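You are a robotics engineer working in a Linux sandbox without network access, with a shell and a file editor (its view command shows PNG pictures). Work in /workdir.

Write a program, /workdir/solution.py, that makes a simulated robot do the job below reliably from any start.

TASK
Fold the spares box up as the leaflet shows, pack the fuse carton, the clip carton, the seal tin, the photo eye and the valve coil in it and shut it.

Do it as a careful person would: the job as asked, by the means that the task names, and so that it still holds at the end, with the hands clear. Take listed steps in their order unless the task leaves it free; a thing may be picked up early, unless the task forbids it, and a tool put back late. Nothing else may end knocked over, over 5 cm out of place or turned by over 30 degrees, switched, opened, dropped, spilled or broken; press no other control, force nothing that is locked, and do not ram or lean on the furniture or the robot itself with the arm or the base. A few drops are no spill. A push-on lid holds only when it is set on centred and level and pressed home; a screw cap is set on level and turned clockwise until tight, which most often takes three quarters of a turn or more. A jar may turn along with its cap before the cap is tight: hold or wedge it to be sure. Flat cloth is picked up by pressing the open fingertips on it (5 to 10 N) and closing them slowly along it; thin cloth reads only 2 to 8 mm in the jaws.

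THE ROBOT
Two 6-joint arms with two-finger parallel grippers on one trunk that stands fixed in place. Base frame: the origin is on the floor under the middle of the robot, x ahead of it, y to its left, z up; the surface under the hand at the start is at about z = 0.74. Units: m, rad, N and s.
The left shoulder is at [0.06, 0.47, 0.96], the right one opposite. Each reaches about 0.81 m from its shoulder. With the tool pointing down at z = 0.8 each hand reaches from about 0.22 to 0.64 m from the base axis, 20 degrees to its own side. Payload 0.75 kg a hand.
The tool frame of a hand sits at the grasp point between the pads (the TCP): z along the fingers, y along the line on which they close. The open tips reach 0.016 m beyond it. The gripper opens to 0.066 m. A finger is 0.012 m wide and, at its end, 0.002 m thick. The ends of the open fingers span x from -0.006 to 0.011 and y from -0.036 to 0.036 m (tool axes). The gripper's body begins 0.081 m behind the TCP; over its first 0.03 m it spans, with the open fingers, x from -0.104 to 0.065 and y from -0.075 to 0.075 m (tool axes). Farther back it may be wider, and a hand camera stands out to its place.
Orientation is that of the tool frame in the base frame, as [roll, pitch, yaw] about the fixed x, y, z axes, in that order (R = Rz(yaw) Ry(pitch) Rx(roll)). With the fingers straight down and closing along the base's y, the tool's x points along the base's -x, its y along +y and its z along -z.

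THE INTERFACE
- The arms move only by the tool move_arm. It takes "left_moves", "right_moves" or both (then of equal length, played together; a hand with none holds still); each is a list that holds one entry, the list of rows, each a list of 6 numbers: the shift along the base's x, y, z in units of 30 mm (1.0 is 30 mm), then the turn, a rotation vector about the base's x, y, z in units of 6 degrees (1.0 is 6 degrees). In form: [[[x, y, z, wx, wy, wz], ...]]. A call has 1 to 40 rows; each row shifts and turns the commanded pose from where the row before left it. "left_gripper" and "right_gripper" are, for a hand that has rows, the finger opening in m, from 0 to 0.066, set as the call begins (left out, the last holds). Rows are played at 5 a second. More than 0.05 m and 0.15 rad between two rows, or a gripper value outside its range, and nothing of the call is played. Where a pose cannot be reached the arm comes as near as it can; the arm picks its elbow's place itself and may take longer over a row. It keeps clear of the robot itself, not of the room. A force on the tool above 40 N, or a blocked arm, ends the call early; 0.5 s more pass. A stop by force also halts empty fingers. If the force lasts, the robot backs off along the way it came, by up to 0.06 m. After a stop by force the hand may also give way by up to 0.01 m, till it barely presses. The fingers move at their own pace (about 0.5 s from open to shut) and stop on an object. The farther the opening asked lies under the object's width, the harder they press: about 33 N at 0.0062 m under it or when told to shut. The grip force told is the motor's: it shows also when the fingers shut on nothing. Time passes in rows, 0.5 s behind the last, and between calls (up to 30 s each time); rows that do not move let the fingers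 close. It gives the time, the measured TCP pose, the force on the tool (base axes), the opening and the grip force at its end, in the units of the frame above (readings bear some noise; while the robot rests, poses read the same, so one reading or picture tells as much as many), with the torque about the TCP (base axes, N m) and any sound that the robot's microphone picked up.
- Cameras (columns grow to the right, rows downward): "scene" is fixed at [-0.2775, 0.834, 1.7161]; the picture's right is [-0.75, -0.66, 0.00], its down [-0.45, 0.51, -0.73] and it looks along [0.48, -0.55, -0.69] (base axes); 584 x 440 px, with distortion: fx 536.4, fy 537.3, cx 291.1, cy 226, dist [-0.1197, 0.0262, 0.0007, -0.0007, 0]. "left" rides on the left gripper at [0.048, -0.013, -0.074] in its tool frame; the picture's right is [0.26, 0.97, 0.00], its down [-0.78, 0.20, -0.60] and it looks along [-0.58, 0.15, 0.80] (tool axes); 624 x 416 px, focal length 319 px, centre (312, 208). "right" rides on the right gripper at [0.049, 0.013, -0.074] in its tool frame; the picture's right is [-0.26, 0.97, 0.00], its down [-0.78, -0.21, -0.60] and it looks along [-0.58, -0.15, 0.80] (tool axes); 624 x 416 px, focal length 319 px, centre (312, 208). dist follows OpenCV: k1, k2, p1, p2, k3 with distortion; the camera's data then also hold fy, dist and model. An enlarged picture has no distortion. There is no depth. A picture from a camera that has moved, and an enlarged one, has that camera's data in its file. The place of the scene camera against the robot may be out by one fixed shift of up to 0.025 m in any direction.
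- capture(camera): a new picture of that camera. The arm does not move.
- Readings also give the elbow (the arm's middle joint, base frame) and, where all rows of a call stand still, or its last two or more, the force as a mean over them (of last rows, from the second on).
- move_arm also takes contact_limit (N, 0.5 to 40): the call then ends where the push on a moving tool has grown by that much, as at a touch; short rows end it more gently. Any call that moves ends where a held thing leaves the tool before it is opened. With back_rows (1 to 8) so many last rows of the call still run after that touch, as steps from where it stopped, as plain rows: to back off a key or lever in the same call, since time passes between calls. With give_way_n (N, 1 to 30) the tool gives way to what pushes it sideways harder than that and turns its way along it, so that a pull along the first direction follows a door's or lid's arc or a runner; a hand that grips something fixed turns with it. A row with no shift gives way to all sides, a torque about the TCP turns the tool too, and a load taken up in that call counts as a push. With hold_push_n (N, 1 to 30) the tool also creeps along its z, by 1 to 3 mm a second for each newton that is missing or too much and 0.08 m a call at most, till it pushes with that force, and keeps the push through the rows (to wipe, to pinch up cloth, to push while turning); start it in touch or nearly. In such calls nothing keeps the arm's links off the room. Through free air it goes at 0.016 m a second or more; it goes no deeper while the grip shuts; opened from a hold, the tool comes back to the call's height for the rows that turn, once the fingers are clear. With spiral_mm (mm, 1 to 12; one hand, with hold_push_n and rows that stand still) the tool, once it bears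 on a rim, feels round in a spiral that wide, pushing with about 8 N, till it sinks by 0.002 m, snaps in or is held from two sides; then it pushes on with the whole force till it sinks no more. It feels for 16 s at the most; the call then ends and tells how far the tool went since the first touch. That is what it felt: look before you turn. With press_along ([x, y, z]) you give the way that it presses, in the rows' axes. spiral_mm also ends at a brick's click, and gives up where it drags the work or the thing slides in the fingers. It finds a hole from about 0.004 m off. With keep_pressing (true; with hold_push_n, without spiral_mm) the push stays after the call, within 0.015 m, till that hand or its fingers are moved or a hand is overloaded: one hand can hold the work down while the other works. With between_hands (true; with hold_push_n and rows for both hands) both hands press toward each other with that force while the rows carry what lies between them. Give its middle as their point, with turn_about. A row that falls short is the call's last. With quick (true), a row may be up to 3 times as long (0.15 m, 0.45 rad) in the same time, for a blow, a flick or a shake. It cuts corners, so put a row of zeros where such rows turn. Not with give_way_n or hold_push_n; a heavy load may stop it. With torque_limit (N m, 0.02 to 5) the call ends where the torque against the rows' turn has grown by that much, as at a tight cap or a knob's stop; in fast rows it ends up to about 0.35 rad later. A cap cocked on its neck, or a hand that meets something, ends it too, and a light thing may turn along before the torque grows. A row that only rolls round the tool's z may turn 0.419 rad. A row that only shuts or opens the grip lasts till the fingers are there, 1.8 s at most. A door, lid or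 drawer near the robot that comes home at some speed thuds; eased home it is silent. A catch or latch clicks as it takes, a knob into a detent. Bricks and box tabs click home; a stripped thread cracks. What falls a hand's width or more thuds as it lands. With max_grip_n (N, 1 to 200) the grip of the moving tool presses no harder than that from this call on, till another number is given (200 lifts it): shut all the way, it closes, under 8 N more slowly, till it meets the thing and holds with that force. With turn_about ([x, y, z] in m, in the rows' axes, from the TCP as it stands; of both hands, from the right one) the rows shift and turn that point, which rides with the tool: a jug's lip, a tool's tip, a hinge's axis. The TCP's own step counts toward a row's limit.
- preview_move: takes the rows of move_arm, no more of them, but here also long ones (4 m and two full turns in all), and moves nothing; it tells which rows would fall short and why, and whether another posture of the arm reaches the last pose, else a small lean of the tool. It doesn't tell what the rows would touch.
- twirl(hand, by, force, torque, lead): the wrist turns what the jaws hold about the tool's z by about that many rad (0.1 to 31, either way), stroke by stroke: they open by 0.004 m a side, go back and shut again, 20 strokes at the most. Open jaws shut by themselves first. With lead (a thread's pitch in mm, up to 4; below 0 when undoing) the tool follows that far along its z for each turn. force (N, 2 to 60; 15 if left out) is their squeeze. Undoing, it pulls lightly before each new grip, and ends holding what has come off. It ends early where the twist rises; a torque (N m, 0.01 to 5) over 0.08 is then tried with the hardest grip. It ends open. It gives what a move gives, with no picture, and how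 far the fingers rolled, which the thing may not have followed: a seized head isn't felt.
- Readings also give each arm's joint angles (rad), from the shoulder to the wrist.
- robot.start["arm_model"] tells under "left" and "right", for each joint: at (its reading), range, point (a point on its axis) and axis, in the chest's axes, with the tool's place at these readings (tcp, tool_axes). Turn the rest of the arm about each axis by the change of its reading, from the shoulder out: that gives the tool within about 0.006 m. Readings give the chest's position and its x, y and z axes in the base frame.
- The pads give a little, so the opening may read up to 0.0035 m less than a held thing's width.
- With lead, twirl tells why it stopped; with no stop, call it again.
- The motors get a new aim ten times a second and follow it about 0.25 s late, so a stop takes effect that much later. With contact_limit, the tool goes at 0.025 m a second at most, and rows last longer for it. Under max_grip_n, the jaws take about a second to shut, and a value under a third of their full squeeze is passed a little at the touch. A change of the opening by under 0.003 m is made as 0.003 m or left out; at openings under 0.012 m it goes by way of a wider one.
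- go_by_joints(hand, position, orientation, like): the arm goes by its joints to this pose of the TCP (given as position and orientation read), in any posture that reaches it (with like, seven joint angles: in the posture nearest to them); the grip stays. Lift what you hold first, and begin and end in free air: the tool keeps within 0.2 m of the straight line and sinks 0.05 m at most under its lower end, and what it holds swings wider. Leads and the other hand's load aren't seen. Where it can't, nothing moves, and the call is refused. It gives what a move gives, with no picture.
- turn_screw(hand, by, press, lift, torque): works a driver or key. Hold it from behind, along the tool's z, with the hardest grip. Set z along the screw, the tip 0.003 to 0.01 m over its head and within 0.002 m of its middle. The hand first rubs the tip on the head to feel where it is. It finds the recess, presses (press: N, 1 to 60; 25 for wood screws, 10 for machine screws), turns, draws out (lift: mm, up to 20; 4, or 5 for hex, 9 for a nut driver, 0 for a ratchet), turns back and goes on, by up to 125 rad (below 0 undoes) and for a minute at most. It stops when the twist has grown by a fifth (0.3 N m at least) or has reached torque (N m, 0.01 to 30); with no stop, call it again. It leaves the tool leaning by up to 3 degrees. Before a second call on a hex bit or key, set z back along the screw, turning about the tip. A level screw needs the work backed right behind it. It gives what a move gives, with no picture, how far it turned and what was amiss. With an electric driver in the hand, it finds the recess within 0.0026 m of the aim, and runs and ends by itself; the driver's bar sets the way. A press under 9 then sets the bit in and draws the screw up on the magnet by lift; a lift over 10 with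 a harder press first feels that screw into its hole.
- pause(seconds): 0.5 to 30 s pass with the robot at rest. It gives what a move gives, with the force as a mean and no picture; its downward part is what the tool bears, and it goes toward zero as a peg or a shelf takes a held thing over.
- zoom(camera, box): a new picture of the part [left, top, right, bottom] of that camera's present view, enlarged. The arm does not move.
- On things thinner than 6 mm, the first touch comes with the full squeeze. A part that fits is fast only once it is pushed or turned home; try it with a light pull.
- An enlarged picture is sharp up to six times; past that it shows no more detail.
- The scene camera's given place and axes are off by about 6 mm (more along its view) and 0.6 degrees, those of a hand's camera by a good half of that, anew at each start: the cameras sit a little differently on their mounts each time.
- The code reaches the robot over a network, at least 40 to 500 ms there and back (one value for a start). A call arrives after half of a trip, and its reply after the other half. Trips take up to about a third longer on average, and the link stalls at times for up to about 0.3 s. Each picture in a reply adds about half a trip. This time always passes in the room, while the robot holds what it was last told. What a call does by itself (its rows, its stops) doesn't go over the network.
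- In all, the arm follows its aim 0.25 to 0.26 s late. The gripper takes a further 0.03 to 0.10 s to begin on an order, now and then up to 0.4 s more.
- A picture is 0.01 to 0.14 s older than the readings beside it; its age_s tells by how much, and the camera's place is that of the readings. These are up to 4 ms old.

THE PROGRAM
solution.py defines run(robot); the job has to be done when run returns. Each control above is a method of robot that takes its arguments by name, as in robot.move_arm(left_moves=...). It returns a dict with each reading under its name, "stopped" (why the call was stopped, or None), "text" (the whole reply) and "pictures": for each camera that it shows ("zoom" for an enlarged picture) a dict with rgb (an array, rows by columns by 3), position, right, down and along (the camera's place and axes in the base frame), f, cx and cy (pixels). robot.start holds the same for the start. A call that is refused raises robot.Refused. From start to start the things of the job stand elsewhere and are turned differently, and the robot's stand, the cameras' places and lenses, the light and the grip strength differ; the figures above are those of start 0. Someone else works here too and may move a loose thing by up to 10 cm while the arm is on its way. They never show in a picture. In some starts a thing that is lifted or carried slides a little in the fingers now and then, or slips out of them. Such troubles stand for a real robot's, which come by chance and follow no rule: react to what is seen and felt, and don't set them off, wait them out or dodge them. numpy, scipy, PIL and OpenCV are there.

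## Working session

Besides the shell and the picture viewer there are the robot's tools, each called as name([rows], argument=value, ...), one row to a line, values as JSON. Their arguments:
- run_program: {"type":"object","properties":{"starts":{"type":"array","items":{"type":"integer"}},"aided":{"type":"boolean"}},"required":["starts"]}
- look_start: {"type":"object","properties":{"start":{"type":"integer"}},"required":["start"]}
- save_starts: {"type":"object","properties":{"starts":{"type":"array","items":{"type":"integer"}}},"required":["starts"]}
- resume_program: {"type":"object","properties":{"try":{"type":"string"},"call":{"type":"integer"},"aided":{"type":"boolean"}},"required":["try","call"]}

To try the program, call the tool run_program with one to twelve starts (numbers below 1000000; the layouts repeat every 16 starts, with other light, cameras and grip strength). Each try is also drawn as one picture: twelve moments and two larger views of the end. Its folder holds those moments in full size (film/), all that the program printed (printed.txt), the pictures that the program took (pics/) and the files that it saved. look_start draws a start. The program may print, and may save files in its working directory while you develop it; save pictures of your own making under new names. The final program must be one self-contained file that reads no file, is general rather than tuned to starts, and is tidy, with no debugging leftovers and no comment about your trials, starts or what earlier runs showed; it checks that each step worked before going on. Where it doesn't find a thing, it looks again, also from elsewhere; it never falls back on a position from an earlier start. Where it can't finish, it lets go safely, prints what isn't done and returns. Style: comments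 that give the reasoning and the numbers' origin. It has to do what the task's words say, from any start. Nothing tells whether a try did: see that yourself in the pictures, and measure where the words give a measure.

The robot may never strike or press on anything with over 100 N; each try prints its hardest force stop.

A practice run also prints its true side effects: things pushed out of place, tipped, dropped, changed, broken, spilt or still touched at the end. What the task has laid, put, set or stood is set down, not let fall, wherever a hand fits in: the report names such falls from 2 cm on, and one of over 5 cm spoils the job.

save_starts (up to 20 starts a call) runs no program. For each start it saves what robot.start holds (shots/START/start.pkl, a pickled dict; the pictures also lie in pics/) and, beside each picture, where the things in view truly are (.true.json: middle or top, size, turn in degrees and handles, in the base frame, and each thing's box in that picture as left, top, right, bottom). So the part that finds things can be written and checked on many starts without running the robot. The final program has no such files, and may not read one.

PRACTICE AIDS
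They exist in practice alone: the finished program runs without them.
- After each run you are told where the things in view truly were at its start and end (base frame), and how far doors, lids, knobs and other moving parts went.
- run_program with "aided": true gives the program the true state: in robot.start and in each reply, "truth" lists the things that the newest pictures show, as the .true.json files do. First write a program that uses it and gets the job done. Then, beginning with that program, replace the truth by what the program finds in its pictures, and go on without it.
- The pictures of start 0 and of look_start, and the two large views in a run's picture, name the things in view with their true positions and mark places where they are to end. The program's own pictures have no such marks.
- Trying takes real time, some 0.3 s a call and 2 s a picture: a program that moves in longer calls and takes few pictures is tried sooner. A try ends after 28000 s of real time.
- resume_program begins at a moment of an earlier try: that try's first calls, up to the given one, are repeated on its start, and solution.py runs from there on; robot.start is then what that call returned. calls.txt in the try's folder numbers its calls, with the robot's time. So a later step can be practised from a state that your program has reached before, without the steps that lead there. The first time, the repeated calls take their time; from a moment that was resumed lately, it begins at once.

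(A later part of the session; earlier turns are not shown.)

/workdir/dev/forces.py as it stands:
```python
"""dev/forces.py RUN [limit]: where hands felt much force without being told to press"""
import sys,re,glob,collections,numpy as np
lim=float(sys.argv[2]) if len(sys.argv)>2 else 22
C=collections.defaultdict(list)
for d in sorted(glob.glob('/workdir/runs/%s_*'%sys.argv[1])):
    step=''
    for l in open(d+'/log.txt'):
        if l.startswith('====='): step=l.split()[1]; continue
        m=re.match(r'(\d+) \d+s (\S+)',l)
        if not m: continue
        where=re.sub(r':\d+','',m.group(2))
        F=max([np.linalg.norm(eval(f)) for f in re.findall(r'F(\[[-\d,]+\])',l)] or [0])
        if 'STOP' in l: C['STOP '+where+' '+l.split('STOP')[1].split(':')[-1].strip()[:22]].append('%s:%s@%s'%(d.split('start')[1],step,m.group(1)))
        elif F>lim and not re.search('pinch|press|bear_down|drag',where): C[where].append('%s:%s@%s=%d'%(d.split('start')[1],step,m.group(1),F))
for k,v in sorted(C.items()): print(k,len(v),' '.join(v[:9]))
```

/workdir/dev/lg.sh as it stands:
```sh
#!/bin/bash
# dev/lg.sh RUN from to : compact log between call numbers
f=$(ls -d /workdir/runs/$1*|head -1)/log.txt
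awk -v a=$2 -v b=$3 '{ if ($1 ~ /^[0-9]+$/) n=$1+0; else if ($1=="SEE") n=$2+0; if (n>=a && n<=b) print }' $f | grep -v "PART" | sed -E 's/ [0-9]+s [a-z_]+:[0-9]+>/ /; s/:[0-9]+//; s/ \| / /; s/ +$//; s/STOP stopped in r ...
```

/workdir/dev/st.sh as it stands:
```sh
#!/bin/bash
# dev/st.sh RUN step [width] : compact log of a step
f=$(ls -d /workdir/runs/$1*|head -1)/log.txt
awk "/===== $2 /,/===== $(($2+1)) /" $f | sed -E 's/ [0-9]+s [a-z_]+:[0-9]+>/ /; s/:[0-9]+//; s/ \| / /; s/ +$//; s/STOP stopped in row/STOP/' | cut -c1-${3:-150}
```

run_program(starts=[32,33,34,35,36,37,38,39], aided=true)

```text
start 32: the program ran to its end; ended at 2034 s after 879 calls; force stops 0; side effects: spare seals was dropped, not set down; seal tin was let fall 6 cm into its place; picture: runs/076_start32/film.png
truly, at the start (base frame, m): spares box middle [0.369, 0.076, 0.741], turned -27.0 degrees; fuse carton middle [0.448, -0.277, 0.75], turned 168.0 degrees; spares box inside top [0.37, 0.077, 0.743], turned -27.0 degrees; clip carton middle [0.494, 0.445, 0.75], turned -136.0 degrees; seal tin middle [0.476, -0.349, 0.749], turned 14.0 degrees; photo eye middle [0.54, -0.206, 0.75], turned -29.0 degrees; valve coil middle [0.296, 0.437, 0.751], turned -29.0 degrees; spares box inner wall middle [0.292, -0.073, 0.741], turned to -0.0 degrees (shut 90.0, open 0.0); spares box wall top middle [0.306, -0.047, 0.741], turned to -0.0 degrees (shut 90.0, open 0.0); spares box left back ear middle [0.308, 0.228, 0.741], turned to 0.0 degrees (shut 90.0, open 0.0); spares box left side middle [0.259, 0.132, 0.741], turned to 0.0 degrees (shut 90.0, open 0.0); spares box right front ear middle [0.429, -0.076, 0.741], turned to -0.0 degrees (shut 90.0, open 0.0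); spares box front wall middle [0.319, -0.02, 0.741], turned to -0.0 degrees (shut 90.0, open 0.0); spares box back wall middle [0.418, 0.172, 0.741], turned to -0.0 degrees (shut 90.0, open 0.0); spares box left lid wing middle [0.367, 0.318, 0.741], turned to 0.0 degrees (shut 90.0, open 0.0); spares box left front ear middle [0.21, 0.036, 0.741], turned to -0.0 degrees (shut 90.0, open 0.0)
truly, at the end (base frame, m): spares box middle [0.377, 0.002, 0.741], turned 1.0 degrees; spares box wall top middle [0.378, -0.077, 0.795], turned to 83.0 degrees (shut 90.0, open 0.0); spares box back wall middle [0.375, 0.085, 0.768], turned to 87.8 degrees (shut 90.0, open 0.0); spares box left front ear middle [0.311, -0.078, 0.768], turned to 89.6 degrees (shut 90.0, open 0.0); spares box front wall middle [0.379, -0.08, 0.768], turned to 89.5 degrees (shut 90.0, open 0.0); spares box inner wall middle [0.378, -0.073, 0.769], turned to 96.2 degrees (shut 90.0, open 0.0); spares box lid flap middle [0.378, -0.068, 0.766], turned to 85.1 degrees (shut 90.0, open 0.0)
truly, parts that move: spares box inner wall turns from 90 (shut) to 0 (open) degrees: -0 at the start, -0 to 109.7 on the way, 96.2 at the end; spares box wall top turns from 90 (shut) to 0 (open) degrees: -0 at the start, -0.1 to 98.3 on the way, 83 at the end; spares box left back ear turns from 90 (shut) to 0 (open) degrees: 0 at the start, -31.4 to 152.1 on the way, 89.6 at the end; spares box left side turns from 90 (shut) to 0 (open) degrees: 0 at the start, 0 to 147.7 on the way, 89.7 at the end; spares box right front ear turns from 90 (shut) to 0 (open) degrees: -0 at the start, -29.7 to 151.6 on the way, 89.6 at the end; spares box front wall turns from 90 (shut) to 0 (open) degrees: -0 at the start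, -0.1 to 90.7 on the way, 89.5 at the end; spares box back wall turns from 90 (shut) to 0 (open) degrees: -0 at the start, -1.3 to 90.5 on the way, 87.8 at the end; spares box left lid wing turns from 90 (shut) to 0 (open) degrees: 0 at the start, 0 to 159 on the way, 90.3 at the end
FAILED 19 press it home it is not done after 4 tries
real 2473 s calls 0:61 1:62 2:67 3:59 4:28 5:19 6:32 7:17 8:114 9:46 10:51 11:40 12:15 13:28 14:32 15:53 16:43 17:28 18:41 total 869

start 33: the program ran to its end; ended at 1892 s after 944 calls; force stops 0; side effects: none; picture: runs/076_start33/film.png
truly, at the start (base frame, m): spares box middle [0.402, 0.022, 0.741], turned -9.0 degrees; fuse carton middle [0.576, -0.222, 0.75], turned 39.0 degrees; spares box inside top [0.402, 0.024, 0.743], turned -9.0 degrees; clip carton middle [0.417, 0.423, 0.75], turned -179.0 degrees; photo eye middle [0.284, -0.235, 0.75], turned -31.0 degrees; valve coil middle [0.559, 0.389, 0.751], turned 42.0 degrees; spares box left lid wing middle [0.323, 0.251, 0.741], turned to 0.0 degrees (shut 90.0, open 0.0); spares box lid middle [0.434, 0.231, 0.741], turned to 0.0 degrees (shut 90.0, open 0.0); spares box left back ear middle [0.297, 0.147, 0.741], turned to 0.0 degrees (shut 90.0, open 0.0); spares box back wall middle [0.419, 0.129, 0.741], turned to -0.0 degrees (shut 90.0, open 0.0); spares box left front ear middle [0.264, -0.066, 0.741], turned to -0.0 degrees (shut 90.0, open 0.0); spares box lid flap middle [0.449, 0.328, 0.741], turned to 0.0 degrees (shut 90.0, open 0.0); spares box front wall middle [0.386, -0.085, 0.741], turned to -0.0 degrees (shut 90.0, open 0.0); spares box wall top middle [0.381, -0.115, 0.741], turned to -0.0 degrees (shut 90.0, open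 0.0); spares box inner wall middle [0.377, -0.144, 0.741], turned to -0.0 degrees (shut 90.0, open 0.0); spares box right lid wing middle [0.546, 0.217, 0.741], turned to 0.0 degrees (shut 90.0, open 0.0)
truly, at the end (base frame, m): spares box middle [0.374, -0.007, 0.741], turned 0.0 degrees; spares box wall top middle [0.373, -0.085, 0.795], turned to 81.9 degrees (shut 90.0, open 0.0); spares box front wall middle [0.373, -0.089, 0.768], turned to 89.5 degrees (shut 90.0, open 0.0); spares box inner wall middle [0.373, -0.082, 0.769], turned to 97.3 degrees (shut 90.0, open 0.0); spares box left back ear middle [0.307, 0.072, 0.768], turned to 89.6 degrees (shut 90.0, open 0.0); spares box back wall middle [0.375, 0.075, 0.768], turned to 89.1 degrees (shut 90.0, open 0.0)
truly, parts that move: spares box left lid wing turns from 90 (shut) to 0 (open) degrees: 0 at the start, 0 to 152.5 on the way, 89.1 at the end; spares box lid turns from 90 (shut) to 0 (open) degrees: 0 at the start, -0.5 to 93.3 on the way, 93.3 at the end; spares box left back ear turns from 90 (shut) to 0 (open) degrees: 0 at the start, -36.1 to 152.6 on the way, 89.6 at the end; spares box back wall turns from 90 (shut) to 0 (open) degrees: -0 at the start, -1.2 to 90.5 on the way, 89.1 at the end; spares box left front ear turns from 90 (shut) to 0 (open) degrees: -0 at the start, -36.2 to 151.3 on the way, 89.6 at the end; spares box lid flap turns from 90 (shut) to 0 (open) degrees: 0 at the start, 0 to 124.9 on the way, 86.8 at the end; spares box front wall turns from 90 (shut) to 0 (open) degrees: -0 at the start, -0.1 to 90.7 on the way, 89.5 at the end; spares box wall top turns from 90 (shut) to 0 (open) degrees: -0 at the start, -0 to 97.2 on the way, 81.9 at the end
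FAILED 19 press it home it is not done after 4 tries
real 2347 s calls 0:61 1:126 2:55 3:57 4:27 5:21 6:32 7:18 8:119 9:60 10:42 11:37 12:15 13:29 14:57 15:29 16:26 17:30 18:59 total 934

start 34: the program ran to its end; ended at 1844 s after 832 calls; force stops 0; side effects: spare coil was dropped, not set down; valve coil was let fall 7 cm into its place; picture: runs/076_start34/film.png
truly, at the start (base frame, m): spares box middle [0.397, -0.009, 0.741], turned 2.0 degrees; fuse carton middle [0.383, -0.287, 0.75], turned -97.0 degrees; spares box inside top [0.397, -0.007, 0.743], turned 2.0 degrees; clip carton middle [0.562, 0.375, 0.75], turned 79.0 degrees; seal tin middle [0.539, -0.311, 0.749], turned -177.0 degrees; photo eye middle [0.584, -0.224, 0.75], turned 178.0 degrees; valve coil middle [0.451, 0.383, 0.751], turned 46.0 degrees; spares box left front ear middle [0.279, -0.122, 0.741], turned to -0.0 degrees (shut 90.0, open 0.0); spares box wall top middle [0.403, -0.147, 0.741], turned to -0.0 degrees (shut 90.0, open 0.0); spares box inner wall middle [0.404, -0.177, 0.741], turned to -0.0 degrees (shut 90.0, open 0.0); spares box front wall middle [0.402, -0.117, 0.741], turned to -0.0 degrees (shut 90.0, open 0.0); spares box back wall middle [0.392, 0.099, 0.741], turned to -0.0 degrees (shut 90.0, open 0.0); spares box left back ear middle [0.27, 0.093, 0.741], turned to 0.0 degrees (shut 90.0, open 0.0); spares box left side middle [0.274, -0.014, 0.741], turned to 0.0 degrees (shut 90.0, open 0.0); spares box lid middle [0.388, 0.202, 0.741], turned to 0.0 degrees (shut 90.0, open 0.0); spares box left lid wing middle [0.276, 0.201, 0.741], turned to 0.0 degrees (shut 90.0, open 0.0)
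truly, at the end (base frame, m): spares box middle [0.368, -0.013, 0.741], turned 2.0 degrees; spares box wall top middle [0.371, -0.092, 0.795], turned to 89.5 degrees (shut 90.0, open 0.0); spares box front wall middle [0.371, -0.095, 0.768], turned to 89.5 degrees (shut 90.0, open 0.0); spares box lid flap middle [0.37, -0.084, 0.776], turned to 88.4 degrees (shut 90.0, open 0.0); spares box inner wall middle [0.371, -0.088, 0.768], turned to 89.7 degrees (shut 90.0, open 0.0); spares box back wall middle [0.365, 0.069, 0.768], turned to 87.5 degrees (shut 90.0, open 0.0); spares box left back ear middle [0.297, 0.062, 0.768], turned to 89.6 degrees (shut 90.0, open 0.0)
truly, parts that move: spares box left front ear turns from 90 (shut) to 0 (open) degrees: -0 at the start, -46.4 to 151.4 on the way, 89.6 at the end; spares box wall top turns from 90 (shut) to 0 (open) degrees: -0 at the start, -0 to 97.4 on the way, 89.5 at the end; spares box inner wall turns from 90 (shut) to 0 (open) degrees: -0 at the start, -0.1 to 110.3 on the way, 89.7 at the end; spares box front wall turns from 90 (shut) to 0 (open) degrees: -0 at the start, -0.1 to 90.6 on the way, 89.5 at the end; spares box back wall turns from 90 (shut) to 0 (open) degrees: -0 at the start, -1.4 to 90.5 on the way, 87.5 at the end; spares box left back ear turns from 90 (shut) to 0 (open) degrees: 0 at the start, -46.3 to 152 on the way, 89.6 at the end; spares box left side turns from 90 (shut) to 0 (open) degrees: 0 at the start, 0 to 151.3 on the way, 89.5 at the end; spares box lid turns from 90 (shut) to 0 (open) degrees: 0 at the start, -0.8 to 91.2 on the way, 91.2 at the end
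real 2280 s calls 0:60 1:116 2:51 3:44 4:28 5:18 6:25 7:20 8:111 9:44 10:53 11:40 12:12 13:26 14:27 15:31 16:27 17:52 18:41 19:0 total 826

start 35: the program ran to its end; ended at 1833 s after 905 calls; force stops 0; side effects: none; picture: runs/076_start35/film.png
truly, at the start (base frame, m): spares box middle [0.371, 0.032, 0.741], turned -3.0 degrees; fuse carton middle [0.254, -0.302, 0.75], turned 14.0 degrees; spares box inside top [0.371, 0.034, 0.743], turned -3.0 degrees; clip carton middle [0.547, 0.413, 0.75], turned -56.0 degrees; seal tin middle [0.543, -0.211, 0.749], turned 110.0 degrees; photo eye middle [0.42, -0.261, 0.75], turned -46.0 degrees; valve coil middle [0.414, 0.388, 0.751], turned -31.0 degrees; spares box inner wall middle [0.362, -0.135, 0.741], turned to -0.0 degrees (shut 90.0, open 0.0); spares box wall top middle [0.364, -0.106, 0.741], turned to -0.0 degrees (shut 90.0, open 0.0); spares box front wall middle [0.366, -0.076, 0.741], turned to -0.0 degrees (shut 90.0, open 0.0); spares box right front ear middle [0.488, -0.082, 0.741], turned to -0.0 degrees (shut 90.0, open 0.0); spares box lid middle [0.382, 0.243, 0.741], turned to 0.0 degrees (shut 90.0, open 0.0); spares box back wall middle [0.377, 0.141, 0.741], turned to -0.0 degrees (shut 90.0, open 0.0); spares box left lid wing middle [0.27, 0.253, 0.741], turned to 0.0 degrees (shut 90.0, open 0.0); spares box left front ear middle [0.243, -0.068, 0.741], turned to -0.0 degrees (shut 90.0, open 0.0); spares box left back ear middle [0.254, 0.146, 0.741], turned to 0.0 degrees (shut 90.0, open 0.0)
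truly, at the end (base frame, m): spares box middle [0.372, -0.007, 0.741], turned 0.0 degrees; spares box wall top middle [0.371, -0.086, 0.795], turned to 84.4 degrees (shut 90.0, open 0.0); spares box front wall middle [0.371, -0.089, 0.768], turned to 89.5 degrees (shut 90.0, open 0.0); spares box inner wall middle [0.371, -0.082, 0.769], turned to 94.8 degrees (shut 90.0, open 0.0); spares box back wall middle [0.372, 0.076, 0.768], turned to 87.8 degrees (shut 90.0, open 0.0); spares box right front ear middle [0.439, -0.086, 0.768], turned to 89.6 degrees (shut 90.0, open 0.0)
truly, parts that move: spares box inner wall turns from 90 (shut) to 0 (open) degrees: -0 at the start, -0 to 109.7 on the way, 94.8 at the end; spares box wall top turns from 90 (shut) to 0 (open) degrees: -0 at the start, -0.4 to 98.5 on the way, 84.4 at the end; spares box front wall turns from 90 (shut) to 0 (open) degrees: -0 at the start, -0.1 to 90.6 on the way, 89.5 at the end; spares box right front ear turns from 90 (shut) to 0 (open) degrees: -0 at the start, -27.9 to 154.8 on the way, 89.6 at the end; spares box lid turns from 90 (shut) to 0 (open) degrees: 0 at the start, -0.9 to 94.7 on the way, 94.6 at the end; spares box back wall turns from 90 (shut) to 0 (open) degrees: -0 at the start, -0.6 to 90.5 on the way, 87.8 at the end; spares box left lid wing turns from 90 (shut) to 0 (open) degrees: 0 at the start, 0 to 158.8 on the way, 91 at the end; spares box left front ear turns from 90 (shut) to 0 (open) degrees: -0 at the start, -70.3 to 151.1 on the way, 89.6 at the end
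FAILED 19 press it home it is not done after 4 tries
real 2271 s calls 0:61 1:126 2:72 3:60 4:27 5:19 6:26 7:19 8:92 9:47 10:52 11:40 12:12 13:27 14:30 15:46 16:32 17:35 18:40 total 895

start 36: the program ran to its end; ended at 2090 s after 1028 calls; force stops 0; side effects: spare clips was dropped, not set down; clip carton was let fall 6 cm into its place; picture: runs/076_start36/film.png
truly, at the start (base frame, m): spares box middle [0.411, 0.049, 0.741], turned -155.0 degrees; fuse carton middle [0.3, -0.329, 0.75], turned -172.0 degrees; spares box inside top [0.412, 0.048, 0.743], turned -155.0 degrees; clip carton middle [0.599, 0.202, 0.75], turned -163.0 degrees; seal tin middle [0.333, -0.481, 0.749], turned 68.0 degrees; photo eye middle [0.373, -0.324, 0.75], turned 76.0 degrees; valve coil middle [0.391, 0.302, 0.751], turned -29.0 degrees; spares box front wall middle [0.366, 0.148, 0.741], turned to -0.0 degrees (shut 90.0, open 0.0); spares box wall top middle [0.353, 0.175, 0.741], turned to -0.0 degrees (shut 90.0, open 0.0); spares box right front ear middle [0.254, 0.095, 0.741], turned to -0.0 degrees (shut 90.0, open 0.0); spares box inner wall middle [0.341, 0.201, 0.741], turned to -0.0 degrees (shut 90.0, open 0.0); spares box right side middle [0.299, -0.002, 0.741], turned to 0.0 degrees (shut 90.0, open 0.0); spares box right lid wing middle [0.399, -0.193, 0.741], turned to 0.0 degrees (shut 90.0, open 0.0); spares box left front ear middle [0.478, 0.199, 0.741], turned to -0.0 degrees (shut 90.0, open 0.0); spares box lid flap middle [0.541, -0.232, 0.741], turned to 0.0 degrees (shut 90.0, open 0.0); spares box left side middle [0.523, 0.101, 0.741], turned to 0.0 degrees (shut 90.0, open 0.0)
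truly, at the end (base frame, m): spares box middle [0.369, 0.007, 0.741], turned 179.0 degrees; fuse carton middle [0.368, -0.036, 0.753], turned 90.0 degrees; spares box inside top [0.369, 0.005, 0.743], turned 179.0 degrees; clip carton middle [0.401, 0.037, 0.753], turned 90.0 degrees; seal tin middle [0.338, 0.04, 0.752], turned 61.0 degrees; photo eye middle [0.418, -0.037, 0.753], turned -91.0 degrees; valve coil middle [0.32, -0.04, 0.754], turned -89.0 degrees; spares box wall top middle [0.37, 0.085, 0.795], turned to 83.6 degrees (shut 90.0, open 0.0); spares box right front ear middle [0.302, 0.086, 0.768], turned to 89.6 degrees (shut 90.0, open 0.0); spares box front wall middle [0.37, 0.088, 0.768], turned to 89.5 degrees (shut 90.0, open 0.0); spares box inner wall middle [0.37, 0.081, 0.769], turned to 95.6 degrees (shut 90.0, open 0.0); spares box lid flap middle [0.37, 0.078, 0.766], turned to 87.5 degrees (shut 90.0, open 0.0); spares box back wall middle [0.368, -0.075, 0.768], turned to 89.8 degrees (shut 90.0, open 0.0); spares box right back ear middle [0.3, -0.071, 0.768], turned to 89.6 degrees (shut 90.0, open 0.0); spares box left back ear middle [0.435, -0.073, 0.768], turned to 89.6 degrees (shut 90.0, open 0.0)
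truly, parts that move: spares box front wall turns from 90 (shut) to 0 (open) degrees: -0 at the start, -0.1 to 90.5 on the way, 89.5 at the end; spares box wall top turns from 90 (shut) to 0 (open) degrees: -0 at the start, -0.3 to 98.2 on the way, 83.6 at the end; spares box right front ear turns from 90 (shut) to 0 (open) degrees: -0 at the start, -33.9 to 152.5 on the way, 89.6 at the end; spares box inner wall turns from 90 (shut) to 0 (open) degrees: -0 at the start, -0.1 to 110 on the way, 95.6 at the end; spares box right side turns from 90 (shut) to 0 (open) degrees: 0 at the start, 0 to 148.3 on the way, 89.5 at the end; spares box right lid wing turns from 90 (shut) to 0 (open) degrees: 0 at the start, 0 to 160.7 on the way, 90.2 at the end; spares box left front ear turns from 90 (shut) to 0 (open) degrees: -0 at the start, -34.4 to 152.1 on the way, 89.6 at the end; spares box lid flap turns from 90 (shut) to 0 (open) degrees: 0 at the start, 0 to 126.7 on the way, 87.5 at the end
FAILED 19 press it home it is not done after 4 tries
real 2560 s calls 0:60 1:115 2:73 3:62 4:31 5:18 6:46 7:17 8:101 9:59 10:52 11:45 12:15 13:32 14:57 15:27 16:71 17:39 18:64 total 1018

start 37: the program ran to its end; ended at 1911 s after 899 calls; force stops 1, the hardest at 40 N; side effects: none; picture: runs/076_start37/film.png
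truly, at the start (base frame, m): spares box middle [0.407, 0.008, 0.741], turned -8.0 degrees; fuse carton middle [0.41, -0.337, 0.75], turned -142.0 degrees; spares box inside top [0.407, 0.01, 0.743], turned -8.0 degrees; clip carton middle [0.362, 0.38, 0.75], turned 63.0 degrees; seal tin middle [0.274, -0.244, 0.749], turned 174.0 degrees; photo eye middle [0.494, -0.239, 0.75], turned 113.0 degrees; valve coil middle [0.474, 0.422, 0.751], turned 74.0 degrees; spares box inner wall middle [0.384, -0.158, 0.741], turned to -0.0 degrees (shut 90.0, open 0.0); spares box wall top middle [0.388, -0.129, 0.741], turned to -0.0 degrees (shut 90.0, open 0.0); spares box front wall middle [0.392, -0.099, 0.741], turned to -0.0 degrees (shut 90.0, open 0.0); spares box left back ear middle [0.3, 0.131, 0.741], turned to 0.0 degrees (shut 90.0, open 0.0); spares box left front ear middle [0.271, -0.082, 0.741], turned to -0.0 degrees (shut 90.0, open 0.0); spares box right front ear middle [0.514, -0.115, 0.741], turned to -0.0 degrees (shut 90.0, open 0.0); spares box left lid wing middle [0.324, 0.236, 0.741], turned to 0.0 degrees (shut 90.0, open 0.0); spares box back wall middle [0.421, 0.115, 0.741], turned to -0.0 degrees (shut 90.0, open 0.0); spares box left side middle [0.285, 0.024, 0.741], turned to 0.0 degrees (shut 90.0, open 0.0)
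truly, at the end (base frame, m): spares box middle [0.371, 0.004, 0.741], turned 3.0 degrees; spares box wall top middle [0.375, -0.075, 0.795], turned to 87.2 degrees (shut 90.0, open 0.0); spares box back wall middle [0.366, 0.086, 0.768], turned to 87.8 degrees (shut 90.0, open 0.0); spares box front wall middle [0.375, -0.078, 0.768], turned to 89.5 degrees (shut 90.0, open 0.0); spares box inner wall middle [0.375, -0.071, 0.769], turned to 92.1 degrees (shut 90.0, open 0.0); spares box lid flap middle [0.375, -0.066, 0.767], turned to 85.6 degrees (shut 90.0, open 0.0); spares box lid middle [0.37, 0.011, 0.792], turned to 94.2 degrees (shut 90.0, open 0.0)
truly, parts that move: spares box inner wall turns from 90 (shut) to 0 (open) degrees: -0 at the start, -0.2 to 109.4 on the way, 92.1 at the end; spares box wall top turns from 90 (shut) to 0 (open) degrees: -0 at the start, -0.3 to 98.3 on the way, 87.2 at the end; spares box front wall turns from 90 (shut) to 0 (open) degrees: -0 at the start, -0.1 to 90.6 on the way, 89.5 at the end; spares box left back ear turns from 90 (shut) to 0 (open) degrees: 0 at the start, -46 to 151.6 on the way, 89.5 at the end; spares box left front ear turns from 90 (shut) to 0 (open) degrees: -0 at the start, -46 to 151.8 on the way, 89.6 at the end; spares box right front ear turns from 90 (shut) to 0 (open) degrees: -0 at the start, -66.6 to 151.3 on the way, 89.6 at the end; spares box left lid wing turns from 90 (shut) to 0 (open) degrees: 0 at the start, 0 to 158.4 on the way, 90.3 at the end; spares box back wall turns from 90 (shut) to 0 (open) degrees: -0 at the start, -1 to 90.5 on the way, 87.8 at the end
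FAILED 19 press it home it is not done after 4 tries
real 2357 s calls 0:60 1:117 2:52 3:56 4:27 5:24 6:40 7:18 8:99 9:48 10:54 11:49 12:15 13:56 14:27 15:25 16:23 17:30 18:39 total 889

start 38: the program ran to its end; ended at 1737 s after 874 calls; force stops 0; side effects: spare eye was dropped, not set down; photo eye was let fall 7 cm into its place; picture: runs/076_start38/film.png
truly, at the start (base frame, m): spares box middle [0.365, -0.115, 0.741], turned 5.0 degrees; fuse carton middle [0.4, -0.461, 0.75], turned -78.0 degrees; spares box inside top [0.365, -0.114, 0.743], turned 5.0 degrees; clip carton middle [0.567, 0.248, 0.75], turned -36.0 degrees; seal tin middle [0.503, -0.483, 0.749], turned -149.0 degrees; photo eye middle [0.551, -0.218, 0.75], turned -134.0 degrees; valve coil middle [0.404, 0.331, 0.751], turned 119.0 degrees; spares box lid middle [0.346, 0.095, 0.741], turned to 0.0 degrees (shut 90.0, open 0.0); spares box back wall middle [0.355, -0.008, 0.741], turned to -0.0 degrees (shut 90.0, open 0.0); spares box left lid wing middle [0.233, 0.088, 0.741], turned to 0.0 degrees (shut 90.0, open 0.0); spares box right lid wing middle [0.457, 0.109, 0.741], turned to 0.0 degrees (shut 90.0, open 0.0); spares box lid flap middle [0.336, 0.193, 0.741], turned to 0.0 degrees (shut 90.0, open 0.0); spares box left back ear middle [0.233, -0.02, 0.741], turned to 0.0 degrees (shut 90.0, open 0.0); spares box right back ear middle [0.478, 0.003, 0.741], turned to 0.0 degrees (shut 90.0, open 0.0); spares box wall top middle [0.379, -0.253, 0.741], turned to -0.0 degrees (shut 90.0, open 0.0); spares box inner wall middle [0.381, -0.282, 0.741], turned to -0.0 degrees (shut 90.0, open 0.0)
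truly, at the end (base frame, m): spares box middle [0.36, 0.0, 0.741], turned 1.0 degrees; spares box wall top middle [0.361, -0.079, 0.795], turned to 86.7 degrees (shut 90.0, open 0.0); spares box back wall middle [0.359, 0.082, 0.768], turned to 87.8 degrees (shut 90.0, open 0.0); spares box left front ear middle [0.294, -0.08, 0.768], turned to 89.6 degrees (shut 90.0, open 0.0); spares box left back ear middle [0.292, 0.077, 0.768], turned to 89.5 degrees (shut 90.0, open 0.0); spares box front wall middle [0.361, -0.082, 0.768], turned to 89.5 degrees (shut 90.0, open 0.0); spares box inner wall middle [0.361, -0.075, 0.769], turned to 92.5 degrees (shut 90.0, open 0.0); spares box lid middle [0.36, 0.007, 0.791], turned to 94.7 degrees (shut 90.0, open 0.0)
truly, parts that move: spares box lid turns from 90 (shut) to 0 (open) degrees: 0 at the start, -0.8 to 94.7 on the way, 94.7 at the end; spares box back wall turns from 90 (shut) to 0 (open) degrees: -0 at the start, -1.4 to 90.5 on the way, 87.8 at the end; spares box left lid wing turns from 90 (shut) to 0 (open) degrees: 0 at the start, 0 to 159 on the way, 90 at the end; spares box right lid wing turns from 90 (shut) to 0 (open) degrees: 0 at the start, 0 to 164.9 on the way, 96.8 at the end; spares box lid flap turns from 90 (shut) to 0 (open) degrees: 0 at the start, 0 to 126 on the way, 85.1 at the end; spares box left back ear turns from 90 (shut) to 0 (open) degrees: 0 at the start, -45.7 to 152.4 on the way, 89.5 at the end; spares box right back ear turns from 90 (shut) to 0 (open) degrees: 0 at the start, -29.4 to 153.2 on the way, 89.5 at the end; spares box wall top turns from 90 (shut) to 0 (open) degrees: -0 at the start, -0.3 to 97.6 on the way, 86.7 at the end
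FAILED 19 press it home it is not done after 4 tries
real 2132 s calls 0:61 1:100 2:67 3:41 4:27 5:19 6:27 7:16 8:95 9:42 10:43 11:38 12:15 13:52 14:32 15:32 16:52 17:29 18:40 total 864

start 39: the program ran to its end; ended at 1889 s after 883 calls; force stops 1, the hardest at 40 N; side effects: none; picture: runs/076_start39/film.png
truly, at the start (base frame, m): spares box middle [0.433, -0.065, 0.741], turned 9.0 degrees; fuse carton middle [0.679, -0.224, 0.75], turned 23.0 degrees; spares box inside top [0.432, -0.063, 0.743], turned 9.0 degrees; clip carton middle [0.382, 0.374, 0.75], turned -86.0 degrees; seal tin middle [0.428, -0.314, 0.749], turned -85.0 degrees; photo eye middle [0.288, -0.346, 0.75], turned -147.0 degrees; valve coil middle [0.285, 0.306, 0.751], turned 171.0 degrees; spares box left lid wing middle [0.287, 0.129, 0.741], turned to 0.0 degrees (shut 90.0, open 0.0); spares box lid middle [0.399, 0.144, 0.741], turned to 0.0 degrees (shut 90.0, open 0.0); spares box left back ear middle [0.294, 0.022, 0.741], turned to 0.0 degrees (shut 90.0, open 0.0); spares box back wall middle [0.415, 0.042, 0.741], turned to -0.0 degrees (shut 90.0, open 0.0); spares box lid flap middle [0.383, 0.241, 0.741], turned to 0.0 degrees (shut 90.0, open 0.0); spares box right lid wing middle [0.509, 0.165, 0.741], turned to 0.0 degrees (shut 90.0, open 0.0); spares box left side middle [0.311, -0.084, 0.741], turned to 0.0 degrees (shut 90.0, open 0.0); spares box right back ear middle [0.537, 0.061, 0.741], turned to 0.0 degrees (shut 90.0, open 0.0); spares box left front ear middle [0.328, -0.19, 0.741], turned to -0.0 degrees (shut 90.0, open 0.0)
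truly, at the end (base frame, m): spares box wall top middle [0.382, -0.105, 0.795], turned to 90.0 degrees (shut 90.0, open 0.0); spares box front wall middle [0.382, -0.109, 0.768], turned to 89.5 degrees (shut 90.0, open 0.0); spares box inner wall middle [0.382, -0.102, 0.768], turned to 89.2 degrees (shut 90.0, open 0.0); spares box back wall middle [0.392, 0.055, 0.768], turned to 87.8 degrees (shut 90.0, open 0.0); spares box lid middle [0.387, -0.02, 0.791], turned to 94.7 degrees (shut 90.0, open 0.0); spares box left side middle [0.29, -0.021, 0.768], turned to 89.7 degrees (shut 90.0, open 0.0); spares box left lid wing middle [0.295, -0.017, 0.771], turned to 89.0 degrees (shut 90.0, open 0.0)
truly, parts that move: spares box left lid wing turns from 90 (shut) to 0 (open) degrees: 0 at the start, 0 to 156.2 on the way, 89 at the end; spares box lid turns from 90 (shut) to 0 (open) degrees: 0 at the start, -0.7 to 94.7 on the way, 94.7 at the end; spares box left back ear turns from 90 (shut) to 0 (open) degrees: 0 at the start, -37.2 to 152.4 on the way, 89.5 at the end; spares box back wall turns from 90 (shut) to 0 (open) degrees: -0 at the start, -1 to 90.5 on the way, 87.8 at the end; spares box lid flap turns from 90 (shut) to 0 (open) degrees: 0 at the start, 0 to 125.8 on the way, 85.1 at the end; spares box right lid wing turns from 90 (shut) to 0 (open) degrees: 0 at the start, 0 to 165.7 on the way, 95.9 at the end; spares box left side turns from 90 (shut) to 0 (open) degrees: 0 at the start, 0 to 149 on the way, 89.7 at the end; spares box right back ear turns from 90 (shut) to 0 (open) degrees: 0 at the start, -23.9 to 151.2 on the way, 89.4 at the end
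FAILED 19 press it home it is not done after 4 tries
real 2353 s calls 0:61 1:92 2:75 3:40 4:26 5:18 6:25 7:18 8:93 9:46 10:51 11:38 12:15 13:52 14:31 15:25 16:28 17:24 18:82 total 873
```

```bash
cd /workdir; for s in 32 33 34 35 36 37 38 39; do echo "## $s"; awk '/===== 18/,0' runs/076_start$s/log.txt | grep "SEE\|TROUBLE\|TRICK\|STOP" | sed -E 's/(wall top|inner wall|near front ear|far front ear|near wing|far wing|front wall|near back ear|far back ear) -?[0-9]+\(-?[0-9]+\) ?//g; s/err \[[^]]*\]//' | cut -c1-110 | head -9; done; python dev/forces.py 076 25
```

```text
## 32
  SEE 809 ok [372.6   3.5   1.7]  back wall 22(0) lid 2(-1) flap 69(73) 
823 1883s shut_lid:2094>tuck_flap:2053 | l [1,85,37,1,38,76] e1.6 w62/0 F[-2,1,0] | r [1,-36,101,1,-65,84] e4.
  SEE 836 ok [375.1  -0.8   1. ]  back wall 86(90) lid 92(91) flap 69(89) 
  SEE 843 ok [375.   -0.6   0.8]  back wall 87(90) lid 90(92) flap 69(88) far side 93(89) 
  SEE 852 ok [373.8  -0.5   0.7]  back wall 86(88) lid 91(93) flap 69(87) far side 93(90) 
  SEE 861 ok [374.2  -1.7   0.5]  back wall 85(88) lid 92(95) flap 69(85) 
  SEE 869 ok [374.1  -0.9   0.5]  back wall 86(88) lid 91(95) flap 69(85) far side 93(90) 
  TROUBLE ('it is not done after 4 tries',) ['press_home:2110', 'until:1332']
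## 33
  SEE 855 ok [370.7  -1.    1. ]  back wall 20(0) lid 3(-0) 
  TRICK spring
  SEE 869 NONE [370.7  -1.    1. ]  back wall 88(45) lid 92(32) 
  SEE 869 NONE [384.  16.  -4.]  back wall 88(45) lid 92(32) 
  SEE 869 NONE [388.   8.   1.]  back wall 88(45) lid 92(32) 
  SEE 869 NONE [ 420. -272.    1.]  back wall 50(45) lid 45(32) 
  SEE 869 NONE [ 408. -268.   -4.]  back wall 50(45) lid 45(32) 
  SEE 872 NONE [370.7  -1.    1. ]  back wall 88(49) lid 92(28) 
  SEE 872 NONE [372.  12.   1.]  back wall 88(49) lid 92(28) 
## 34
  SEE 801 ok [365.5  -6.2   2.2]  back wall 22(0) lid 1(-1) flap 70(73) 
  SEE 826 ok [366.6  -8.8   2.3]  back wall 89(88) lid 92(91) flap 70(88) 
## 35
  SEE 838 ok [368.8  -4.4   0.2]  back wall 20(0) lid 2(-1) flap 68(72) 
  SEE 863 ok [369.   -6.7  -0.2]  back wall 87(88) lid 91(92) flap 68(88) 
  SEE 871 ok [369.7  -8.3  -0.4]  back wall 87(88) lid 90(94) flap 68(85) 
  SEE 880 ok [369.6  -6.9  -0.3]  back wall 89(88) lid 89(94) flap 68(85) 
  SEE 887 ok [370.6  -6.9  -0.3]  back wall 87(88) lid 91(94) flap 68(85) 
  SEE 895 ok [370.3  -7.2  -0.3]  back wall 87(88) lid 90(95) flap 68(85) 
  TROUBLE ('it is not done after 4 tries',) ['press_home:2110', 'until:1332']
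## 36
  SEE 936 ok [366.3   3.2 179.1]  back wall 27(0) lid -6(-1) 
  TRICK spring
  SEE 953 NONE [366.3   3.2 179.1]  back wall 88(47) lid 92(30) 
  SEE 953 NONE [384.   -4.  179.1]  back wall 88(47) lid 92(30) 
  SEE 953 NONE [384.   -4.  184.1]  back wall 88(47) lid 92(30) 
  SEE 953 NONE [420.  268.  179.1]  back wall 50(47) lid 45(30) 
  SEE 953 NONE [436.  272.  174.1]  back wall 50(47) lid 45(30) 
  SEE 956 NONE [366.3   3.2 179.1]  back wall 88(48) lid 92(30) 
  SEE 956 NONE [368.   -4.  184.1]  back wall 88(48) lid 92(30) 
## 37
  SEE 834 ok [371.5   3.1   2.8]  back wall 23(0) lid -0(-1) 
  SEE 859 ok [372.8   0.4   2.6]  back wall 86(88) lid 92(91) flap 72(88) 
  SEE 867 ok [372.9   0.4   2.6]  back wall 87(88) lid 91(94) flap 72(86) 
  SEE 874 ok [373.    0.5   2.6]  back wall 87(88) lid 90(94) flap 72(85) 
  SEE 881 ok [373.9  -0.4   2.5]  back wall 86(88) lid 92(95) flap 72(85) 
  SEE 889 ok [373.    0.8   2.3]  back wall 87(88) lid 91(94) flap 71(86) 
  TROUBLE ('it is not done after 4 tries',) ['press_home:2110', 'until:1332']
## 38
  SEE 803 ok [366.8   3.3   1.5]  back wall 21(0) lid 1(-1) flap 69(73) 
  SEE 828 ok [367.1  -1.6   1.2]  back wall 87(88) lid 91(92) flap 69(88) 
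  SEE 838 ok [367.5  -0.6   1.1]  back wall 87(88) lid 91(94) flap 69(85) 
  SEE 846 ok [367.5  -1.    1. ]  back wall 86(88) lid 91(94) flap 69(85) 
  SEE 854 ok [367.3  -0.2   1.1]  back wall 86(88) lid 91(95) flap 69(85) 
  SEE 864 ok [367.5   0.3   0.9]  back wall 86(88) lid 91(95) flap 69(85) 
  TROUBLE ('it is not done after 4 tries',) ['press_home:2110', 'until:1332']
## 39
  SEE 773 ok [369.   -5.1   0.7]  back wall 22(-0) lid 1(-1) flap 70(73) 
  TRICK spring
  SEE 788 NONE [369.   -5.1   0.7]  back wall 88(47) lid 92(28) flap 70(73) 
  SEE 788 NONE [388.    8.   -4.3]  back wall 88(47) lid 92(28) flap 70(73) 
  SEE 788 NONE [388.    4.    0.7]  back wall 88(47) lid 92(28) flap 70(73) 
  SEE 788 NONE [ 424.  -268.     0.7]  back wall 50(47) lid 45(28) flap 70(73) 
  SEE 788 NONE [ 436.  -264.     5.7]  back wall 50(47) lid 45(28) flap 70(73) 
  SEE 791 NONE [369.   -5.1   0.7]  back wall 88(48) lid 92(28) flap 70(73) 
  SEE 791 NONE [372.    8.    0.7]  back wall 88(48) lid 92(28) flap 70(73) 
STOP fold_flat>pinch the force on the tool  1 37:2@206
STOP fold_flat>pinch the held thing left th 1 35:3@289
STOP fold_front>pinch the held thing left th 5 34:8@388 35:8@438 36:8@451 37:8@424 38:8@387
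STOP lower_lid>push the force on the tool  1 39:18@799
STOP move_part>set_down the held thing left th 2 36:16@821 36:16@845
STOP roll_front>roll_through the held thing left th 14 32:8@420 32:8@424 33:8@475 33:8@479 34:8@434 34:8@438 35:8@488 36:8@503 36:8@507
STOP shut_lid>tuck_flap the held thing left th 1 32:18@823
fold_flat>sweep 2 34:3@266=25 35:3@314=29
```

```bash
cd /workdir; dev/lg.sh 076_start36 816 850 140 | grep -v "travel"; for s in 33 36 39; do echo "## $s"; awk '/TRICK spring/,/===== 19/' runs/076_start$s/log.txt | grep "SEE\|TROUBLE\|STOP" | grep -v NONE | sed -E 's/(wall top|inner wall|near front ear|far front ear|near wing|far wing|front wall|near back ear|far back ear) -?[0-9]+\(-?[0-9]+\) ?//g' | cut -c1-130; done; dev/lg.sh 076_start39 782 800 140 | grep -v NONE
```

```text
817 pick_up r [139,461,40,105,405,40] e2.7 w66/0 F[0,-1,3]
818 pick_up r [141,461,40,107,405,40] e1.3 w66/0 F[-4,-1,2]
819 pick_up r [141,460,8,107,403,8] e0.2 w66/0 F[2,1,2]
820 pick_up r [130,443,7,115,418,7] e1.9 w29/10 F[1,0,3]
821 set_down r [126,437,74,120,427,74] e6.9 w12/0 F[1,0,0]   STOP 8 (right hand): the held thing left the tool; the comma
822 set_down l [29,-219,222,-34,-204,235] e6.7 w66/0 F[0,0,-2]
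  TROUBLE ('a part has slipped or met something',) ['move_part', 'set_down:1828', 'go:480', 'play:468']
823 relax r [126,432,76] e3.5 w0/26 F[-1,-1,-3]
824 let_go r [130,432,123] e8.6 w0/26 F[7,0,0]
  SEE 827 ok [367.1   3.9 178.9] err [ 0.  -0.6 -0.1] wall top 94(80) inner wall 94(100) near front ear 85(90) far front ear 85(90)
828 withdraw l [35,-197,219,-30,-188,228] e3.5 w66/0 F[6,-5,1]
836 pick_up r [116,471,38,151,415,38] e2.6 w66/0 F[1,0,3]
837 pick_up r [116,473,40,150,416,39] e1.9 w66/0 F[1,0,-4]
838 pick_up r [119,473,41,152,416,42] e2.0 w66/0 F[2,0,-3]
839 pick_up r [116,474,39,150,417,39] e1.6 w66/0 F[0,0,2]
840 pick_up r [116,474,10,150,417,10] e2.5 w66/0 F[0,0,2]
841 pick_up r [118,472,9,152,416,9] e1.7 w66/0 F[-5,-1,2]
842 pick_up r [119,473,9,153,417,9] e1.7 w66/0 F[5,0,-2]
843 pick_up r [117,474,6,151,418,6] e2.2 w66/0 F[6,1,-2]
844 pick_up r [125,459,6,140,434,6] e2.7 w29/10 F[3,1,0]
845 set_down r [131,449,57,137,439,57] e24.4 w12/0 F[0,0,0]   STOP 6 (right hand): the held thing left the tool; the comma
846 set_down l [33,-198,223,-31,-189,232] e5.6 w66/0 F[1,0,-4]
  TROUBLE ('a part has slipped or met something',) ['move_part', 'set_down:1828', 'go:480', 'play:468']
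847 relax r [135,444,57] e1.2 w0/0 F[0,0,-4]
848 let_go r [138,442,101] e5.6 w0/0 F[7,0,-2]
849 withdraw r [136,442,107] e3.4 w0/0 F[6,1,-3]
## 33
  SEE 872 ok [371.7  -3.8   0.7] err [-0.2 -2.3 -0.2] back wall 48(49) lid 28(28) 
  SEE 900 ok [375.   -8.1  -0.4] err [ 1.1 -3.4 -0.6] back wall 87(89) lid 92(91) flap 71(90) far side 93(89) 
## 36
  SEE 956 ok [367.5   4.  179.2] err [-0.6 -0.9 -0.1] back wall 49(48) lid 29(30) 
  SEE 984 ok [368.7   8.7 179.2] err [-0.1  2.3 -0.1] back wall 89(90) lid 89(90) flap 73(90) 
## 39
  SEE 794 ok [368.5  -7.6   0.8] err [-0.9 -1.8  0. ] back wall 50(50) lid 29(29) 
799 1682s lower_lid:2031>push:2022 | l [30,128,71] e65.2 w0/26 F[1,0,2] wt=90 iw=89 lid=37 flap=103 B=(390,-25,741,-2,0)  STOP sto
  TROUBLE ('a hand met something',) ['step:2088', 'lower_lid:2031', 'push:2022', 'play:477']
  SEE 812 ok [386.9 -25.3  -3. ] err [  9.3 -10.1  -2.2] back wall 5(7) lid 27(25) 
  SEE 840 ok [388.  -26.7  -3.2] err [ 1.6 -1.2 -0.2] back wall 87(88) lid 91(91) flap 73(89) 
782 lower_lid l [0,87,36,0,38,79] e1.5 w65/0 F[0,2,-2]
  TRICK spring
783 1626s shut_lid l [-2,125,82,-2,77,125] e1.6 w65/0 F[5,-4,-3] bw=70 lid=38
784 1629s shut_lid r [-1,-126,110] e1.2 w0/26 F[4,2,-3]
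785 withdraw l [4,196,217,0,154,266] e2.7 w65/0 F[4,-3,-1] | r [7,-183,242] e3.9 w0/26 F[4,3,0] bw=46 lid=28
786 travel l [37,163,163,-27,167,169] e1.3 w65/0 F[-4,4,0] bw=47
789 travel l [-61,157,162,-116,123,168] e1.6 w65/0 F[-2,4,0] bw=48
792 travel l [121,109,167,71,150,172] e4.7 w65/1 F[-7,5,-1] bw=50 lid=29
  SEE 794 ok [368.5  -7.6   0.8] err [-0.9 -1.8  0. ] wall top 93(88) inner wall 94(91) back wall 50(50) lid 29(29) near front ear 85(90)
795 withdraw l [134,184,241,78,217,241] e5.3 w65/0 F[9,-5,2]
796 travel r [-1,-77,66] e2.0 w0/26 F[-3,-4,2]
797 press r [0,-76,56] e1.5 w0/26 F[-1,-2,18]
798 travel l [6,154,57] e12.4 w0/26 F[-7,14,10] bw=0 lid=32 flap=111 B=(372,-8,741,0,0)
799 push l [30,128,71] e65.2 w0/26 F[1,0,2] wt=90 iw=89 lid=37 flap=103 B=(390,-25,741,-2,0)  STOP 6 (left hand): the force on the tool pass
800 push r [4,-82,51] e8.4 w0/26 F[1,-2,8] bw=1 lid=36 flap=104 B=(386,-24,741,-3,0)
```

```bash
cd /workdir; dev/lg.sh 076_start37 200 209 130; for p in "33 14" "35 15" "37 13" "38 13" "39 13" "32 16"; do set -- $p; echo "## $p: $(dev/st.sh 076_start$1 $2 | grep -v '^ \|==\|CKPT' | awk '{print $2}' | uniq -c | awk '{printf "%s%s ", $2, $1}')"; dev/st.sh 076_start$1 $2 | grep "PART" | grep "$(dev/st.sh 076_start$1 $2 | head -1 | cut -d' ' -f5-)" | cut -c8-80 | tr '\n' ';' | sed 's/  */ /g'; echo; done
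```

```text
200 pinch r [84,-56,4,147,-56,17] e1.8 w64/12 F[11,6,22] fs=18
201 pinch pause
202 pinch r [84,-57,4,146,-57,21] e2.5 w64/12 F[11,7,21] fs=22
203 pinch r [84,-58,3,144,-58,23] e3.3 w63/13 F[11,4,23] fs=27
204 pinch pause
205 pinch r [84,-57,3,142,-57,27] e2.6 w63/12 F[10,4,20] fs=31
206 pinch r [92,-58,6,134,-58,24] e4.8 w45/0 F[-4,-4,0] fs=12 B=(366,-34,741,-9,0)  STOP 2 (left hand): the force on the tool pass
207 pinch l [-10,46,5] e0.6 w0/0 F[1,-2,15]
208 pinch r [94,-50,17,134,-51,37] e9.2 w45/0 F[5,5,-4]
209 pinch r [89,-50,29,154,-51,30] e14.6 w66/0 F[-7,-5,2]
## 33 14: withdraw1 travel2 withdraw1 travel1 pick_up9 relax1 let_go1 withdraw1 travel1 withdraw1 travel3 pick_up5 set_down12 move_part3 travel1 
704 clip carton [486. 432.] err [-0.1 -0.6] yaw 1;708 clip carton [486. 432.] err [-0.1 -0.4] yaw -0;728 clip carton [441. 512.] err [-1.3 0.2] yaw 0;731 clip carton [442. 512.] err [-1. -0.3] yaw 0;753 clip carton [399. 36.] err [-0.2 -2.2] yaw 0;
## 35 15: withdraw1 travel1 withdraw1 travel1 pick_up5 relax1 let_go1 withdraw1 travel4 pick_up3 set_down9 move_part3 travel1 
714 seal tin [ 399. -465.] err [ 0.7 -0.8] yaw -49;718 seal tin [ 398. -465.] err [-0.4 -0.6] yaw 42;733 seal tin [ 410. -562.] err [ 0.7 -1.8] yaw -33;736 seal tin [ 409. -561.] err [-0.5 -0.2] yaw -79;753 seal tin [336. 33.] err [1.2 0.1] yaw 12;
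## 37 13: withdraw1 travel2 pick_up7 set_down10 move_part3 travel2 pick_up6 set_down7 move_part3 travel1 
663 fuse carton [ 411. -340.] err [-1.3 -0.1] yaw 0;666 fuse carton [ 411. -340.] err [-1.2 -0.2] yaw -1;688 fuse carton [374. -39.] err [ 0.5 -1.1] yaw 0;694 fuse carton [374. -39.] err [ 0.6 -1.2] yaw -0;712 fuse carton [373. -27.] err [ 0.5 -0.5] yaw 0;
## 38 13: withdraw1 travel2 pick_up3 set_down8 move_part3 travel2 pick_up6 set_down9 move_part3 travel1 
595 fuse carton [ 408. -462.] err [ 1.2 -2.3] yaw -0;598 fuse carton [ 407. -461.] err [ 0.5 -1.6] yaw 0;614 fuse carton [369. -40.] err [-0.2 -2.5] yaw -0;620 fuse carton [369. -40.] err [-0.2 -2.7] yaw 0;640 fuse carton [368. -34.] err [-1.3 -2.6] yaw 0;
## 39 13: withdraw1 travel3 pick_up4 set_down7 move_part3 travel1 pick_up8 set_down7 move_part3 travel1 
602 fuse carton [ 679. -224.] err [ 0.5 -0.2] yaw 1;608 fuse carton [ 678. -225.] err [-0.2 -0.6] yaw -0;624 fuse carton [ 485. -369.] err [ 0.4 -0.2] yaw 0;627 fuse carton [ 486. -368.] err [1.4 0.6] yaw 0;647 fuse carton [371. -41.] err [ 0.8 -1.2] yaw -0;
## 32 16: withdraw1 travel1 withdraw1 travel1 pick_up3 relax1 let_go1 withdraw1 travel4 pick_up4 set_down7 move_part3 travel1 
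728 photo eye [ 482. -429.] err [ 1.1 -0.1] yaw -3;732 photo eye [ 482. -430.] err [ 1. -0.4] yaw 0;745 photo eye [ 495. -360.] err [ 1.5 -0.1] yaw -2;748 photo eye [ 495. -360.] err [ 1.4 -0.4] yaw -1;764 photo eye [420. -30.] err [-0.1 5.6] yaw 1;
```

```bash
cd /workdir; for s in 37 38; do dev/st.sh 076_start$s 12 120 | grep -v "travel" | tail -7; dev/st.sh 076_start$s 13 130 | grep "set_down\|move_part\|SEE" | head -14 | tail -9; done
```

```text
653 drag l [6,97,4] e2.4 w0/21 F[3,-9,5] B=(369,0,741,3,0)
654 bear_down l [6,98,3] e1.3 w0/20 F[6,-7,9]
655 bear_down l [7,99,4] e1.5 w0/20 F[4,-6,14] B=(369,1,741,3,0)
  SEE 658 ok [370.9  -2.1   3.1] err [ 0.3 -0.4  0. ] wall top 94(80) inner wall 94(99) near front ear 86(90) far front 
659 withdraw l [5,114,100] e4.5 w0/20 F[5,-5,-2] | r [-34,-187,227,30,-198,217] e4.9 w66/0 F[6,4,-1] B=(368,3,742,3,0)
CKPT 13 call 659
===== 13 pack the fuse carton
679 set_down r [19,-33,21,-16,-33,20] e1.5 w35/12 F[4,6,-2]
680 set_down r [16,-34,13,-19,-34,13] e3.0 w35/13 F[-3,-6,8] B=(368,3,741,3,0)
681 set_down r [19,-31,13,-16,-31,13] e3.0 w35/13 F[-4,-7,4] B=(369,6,741,3,0)
682 set_down r [18,-31,13,-17,-31,12] e2.3 w35/12 F[0,1,8] B=(369,5,741,3,0)
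683 set_down r [18,-31,13,-17,-31,12] e2.3 w35/12 F[3,6,8]
684 move_part r [22,-32,12,-21,-32,12] e1.4 w43/0 F[0,0,0] B=(369,5,742,3,0)
685 move_part r [20,-36,68,-23,-36,69] e8.5 w43/0 F[0,2,-4]
686 move_part r [32,-17,85,-34,-17,84] e1.9 w66/0 F[-6,-7,0]
  SEE 691 ok [370.7   2.7   3.1] err [-0.6 -0.3  0.1] wall top 94(80) inner wall 93(99) near front ear 86(90) far front ear 86(90)
585 drag l [4,88,3] e5.7 w0/25 F[0,-8,12] B=(362,-5,741,2,0)
586 drag l [6,89,3] e3.9 w0/25 F[-3,-6,12] B=(363,-5,741,2,0)
587 bear_down l [5,89,4] e0.9 w0/26 F[2,-5,15] B=(363,-4,741,2,0)
  SEE 590 ok [370.2  -2.3   1.6] err [ 0.5  0.6 -0.2] wall top 94(80) inner wall 94(99) near front ear 86(90) far front 
591 withdraw l [6,111,100] e4.2 w0/25 F[5,-5,-3] | r [-31,-187,230,33,-197,222] e4.2 w66/0 F[4,5,0] B=(362,-2,742,2,0)
CKPT 13 call 591
===== 13 pack the fuse carton
607 set_down r [16,-33,10,-19,-33,10] e2.0 w35/9 F[-2,-4,1]
608 set_down r [18,-31,11,-16,-31,11] e1.7 w35/10 F[3,4,-3]
609 set_down r [16,-35,9,-19,-35,9] e3.4 w35/10 F[6,8,-3] B=(362,-2,741,2,0)
610 move_part r [20,-36,9,-23,-35,9] e3.9 w43/0 F[2,2,0] B=(362,-2,742,2,0)
611 move_part r [20,-33,73,-23,-33,73] e3.1 w43/0 F[0,0,-3]
612 move_part r [32,-16,85,-34,-16,85] e2.1 w66/0 F[-7,-8,0]
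  SEE 617 ok [368.8  -0.2   1.8] err [-0.1  0.7 -0. ] wall top 94(80) inner wall 94(99) near front ear 86(90) far front ear 85(90)
627 set_down r [18,-42,79,-17,-42,79] e2.6 w35/9 F[0,0,-4]
628 set_down r [16,-32,83,-18,-32,84] e2.7 w35/10 F[-6,-7,0]
```

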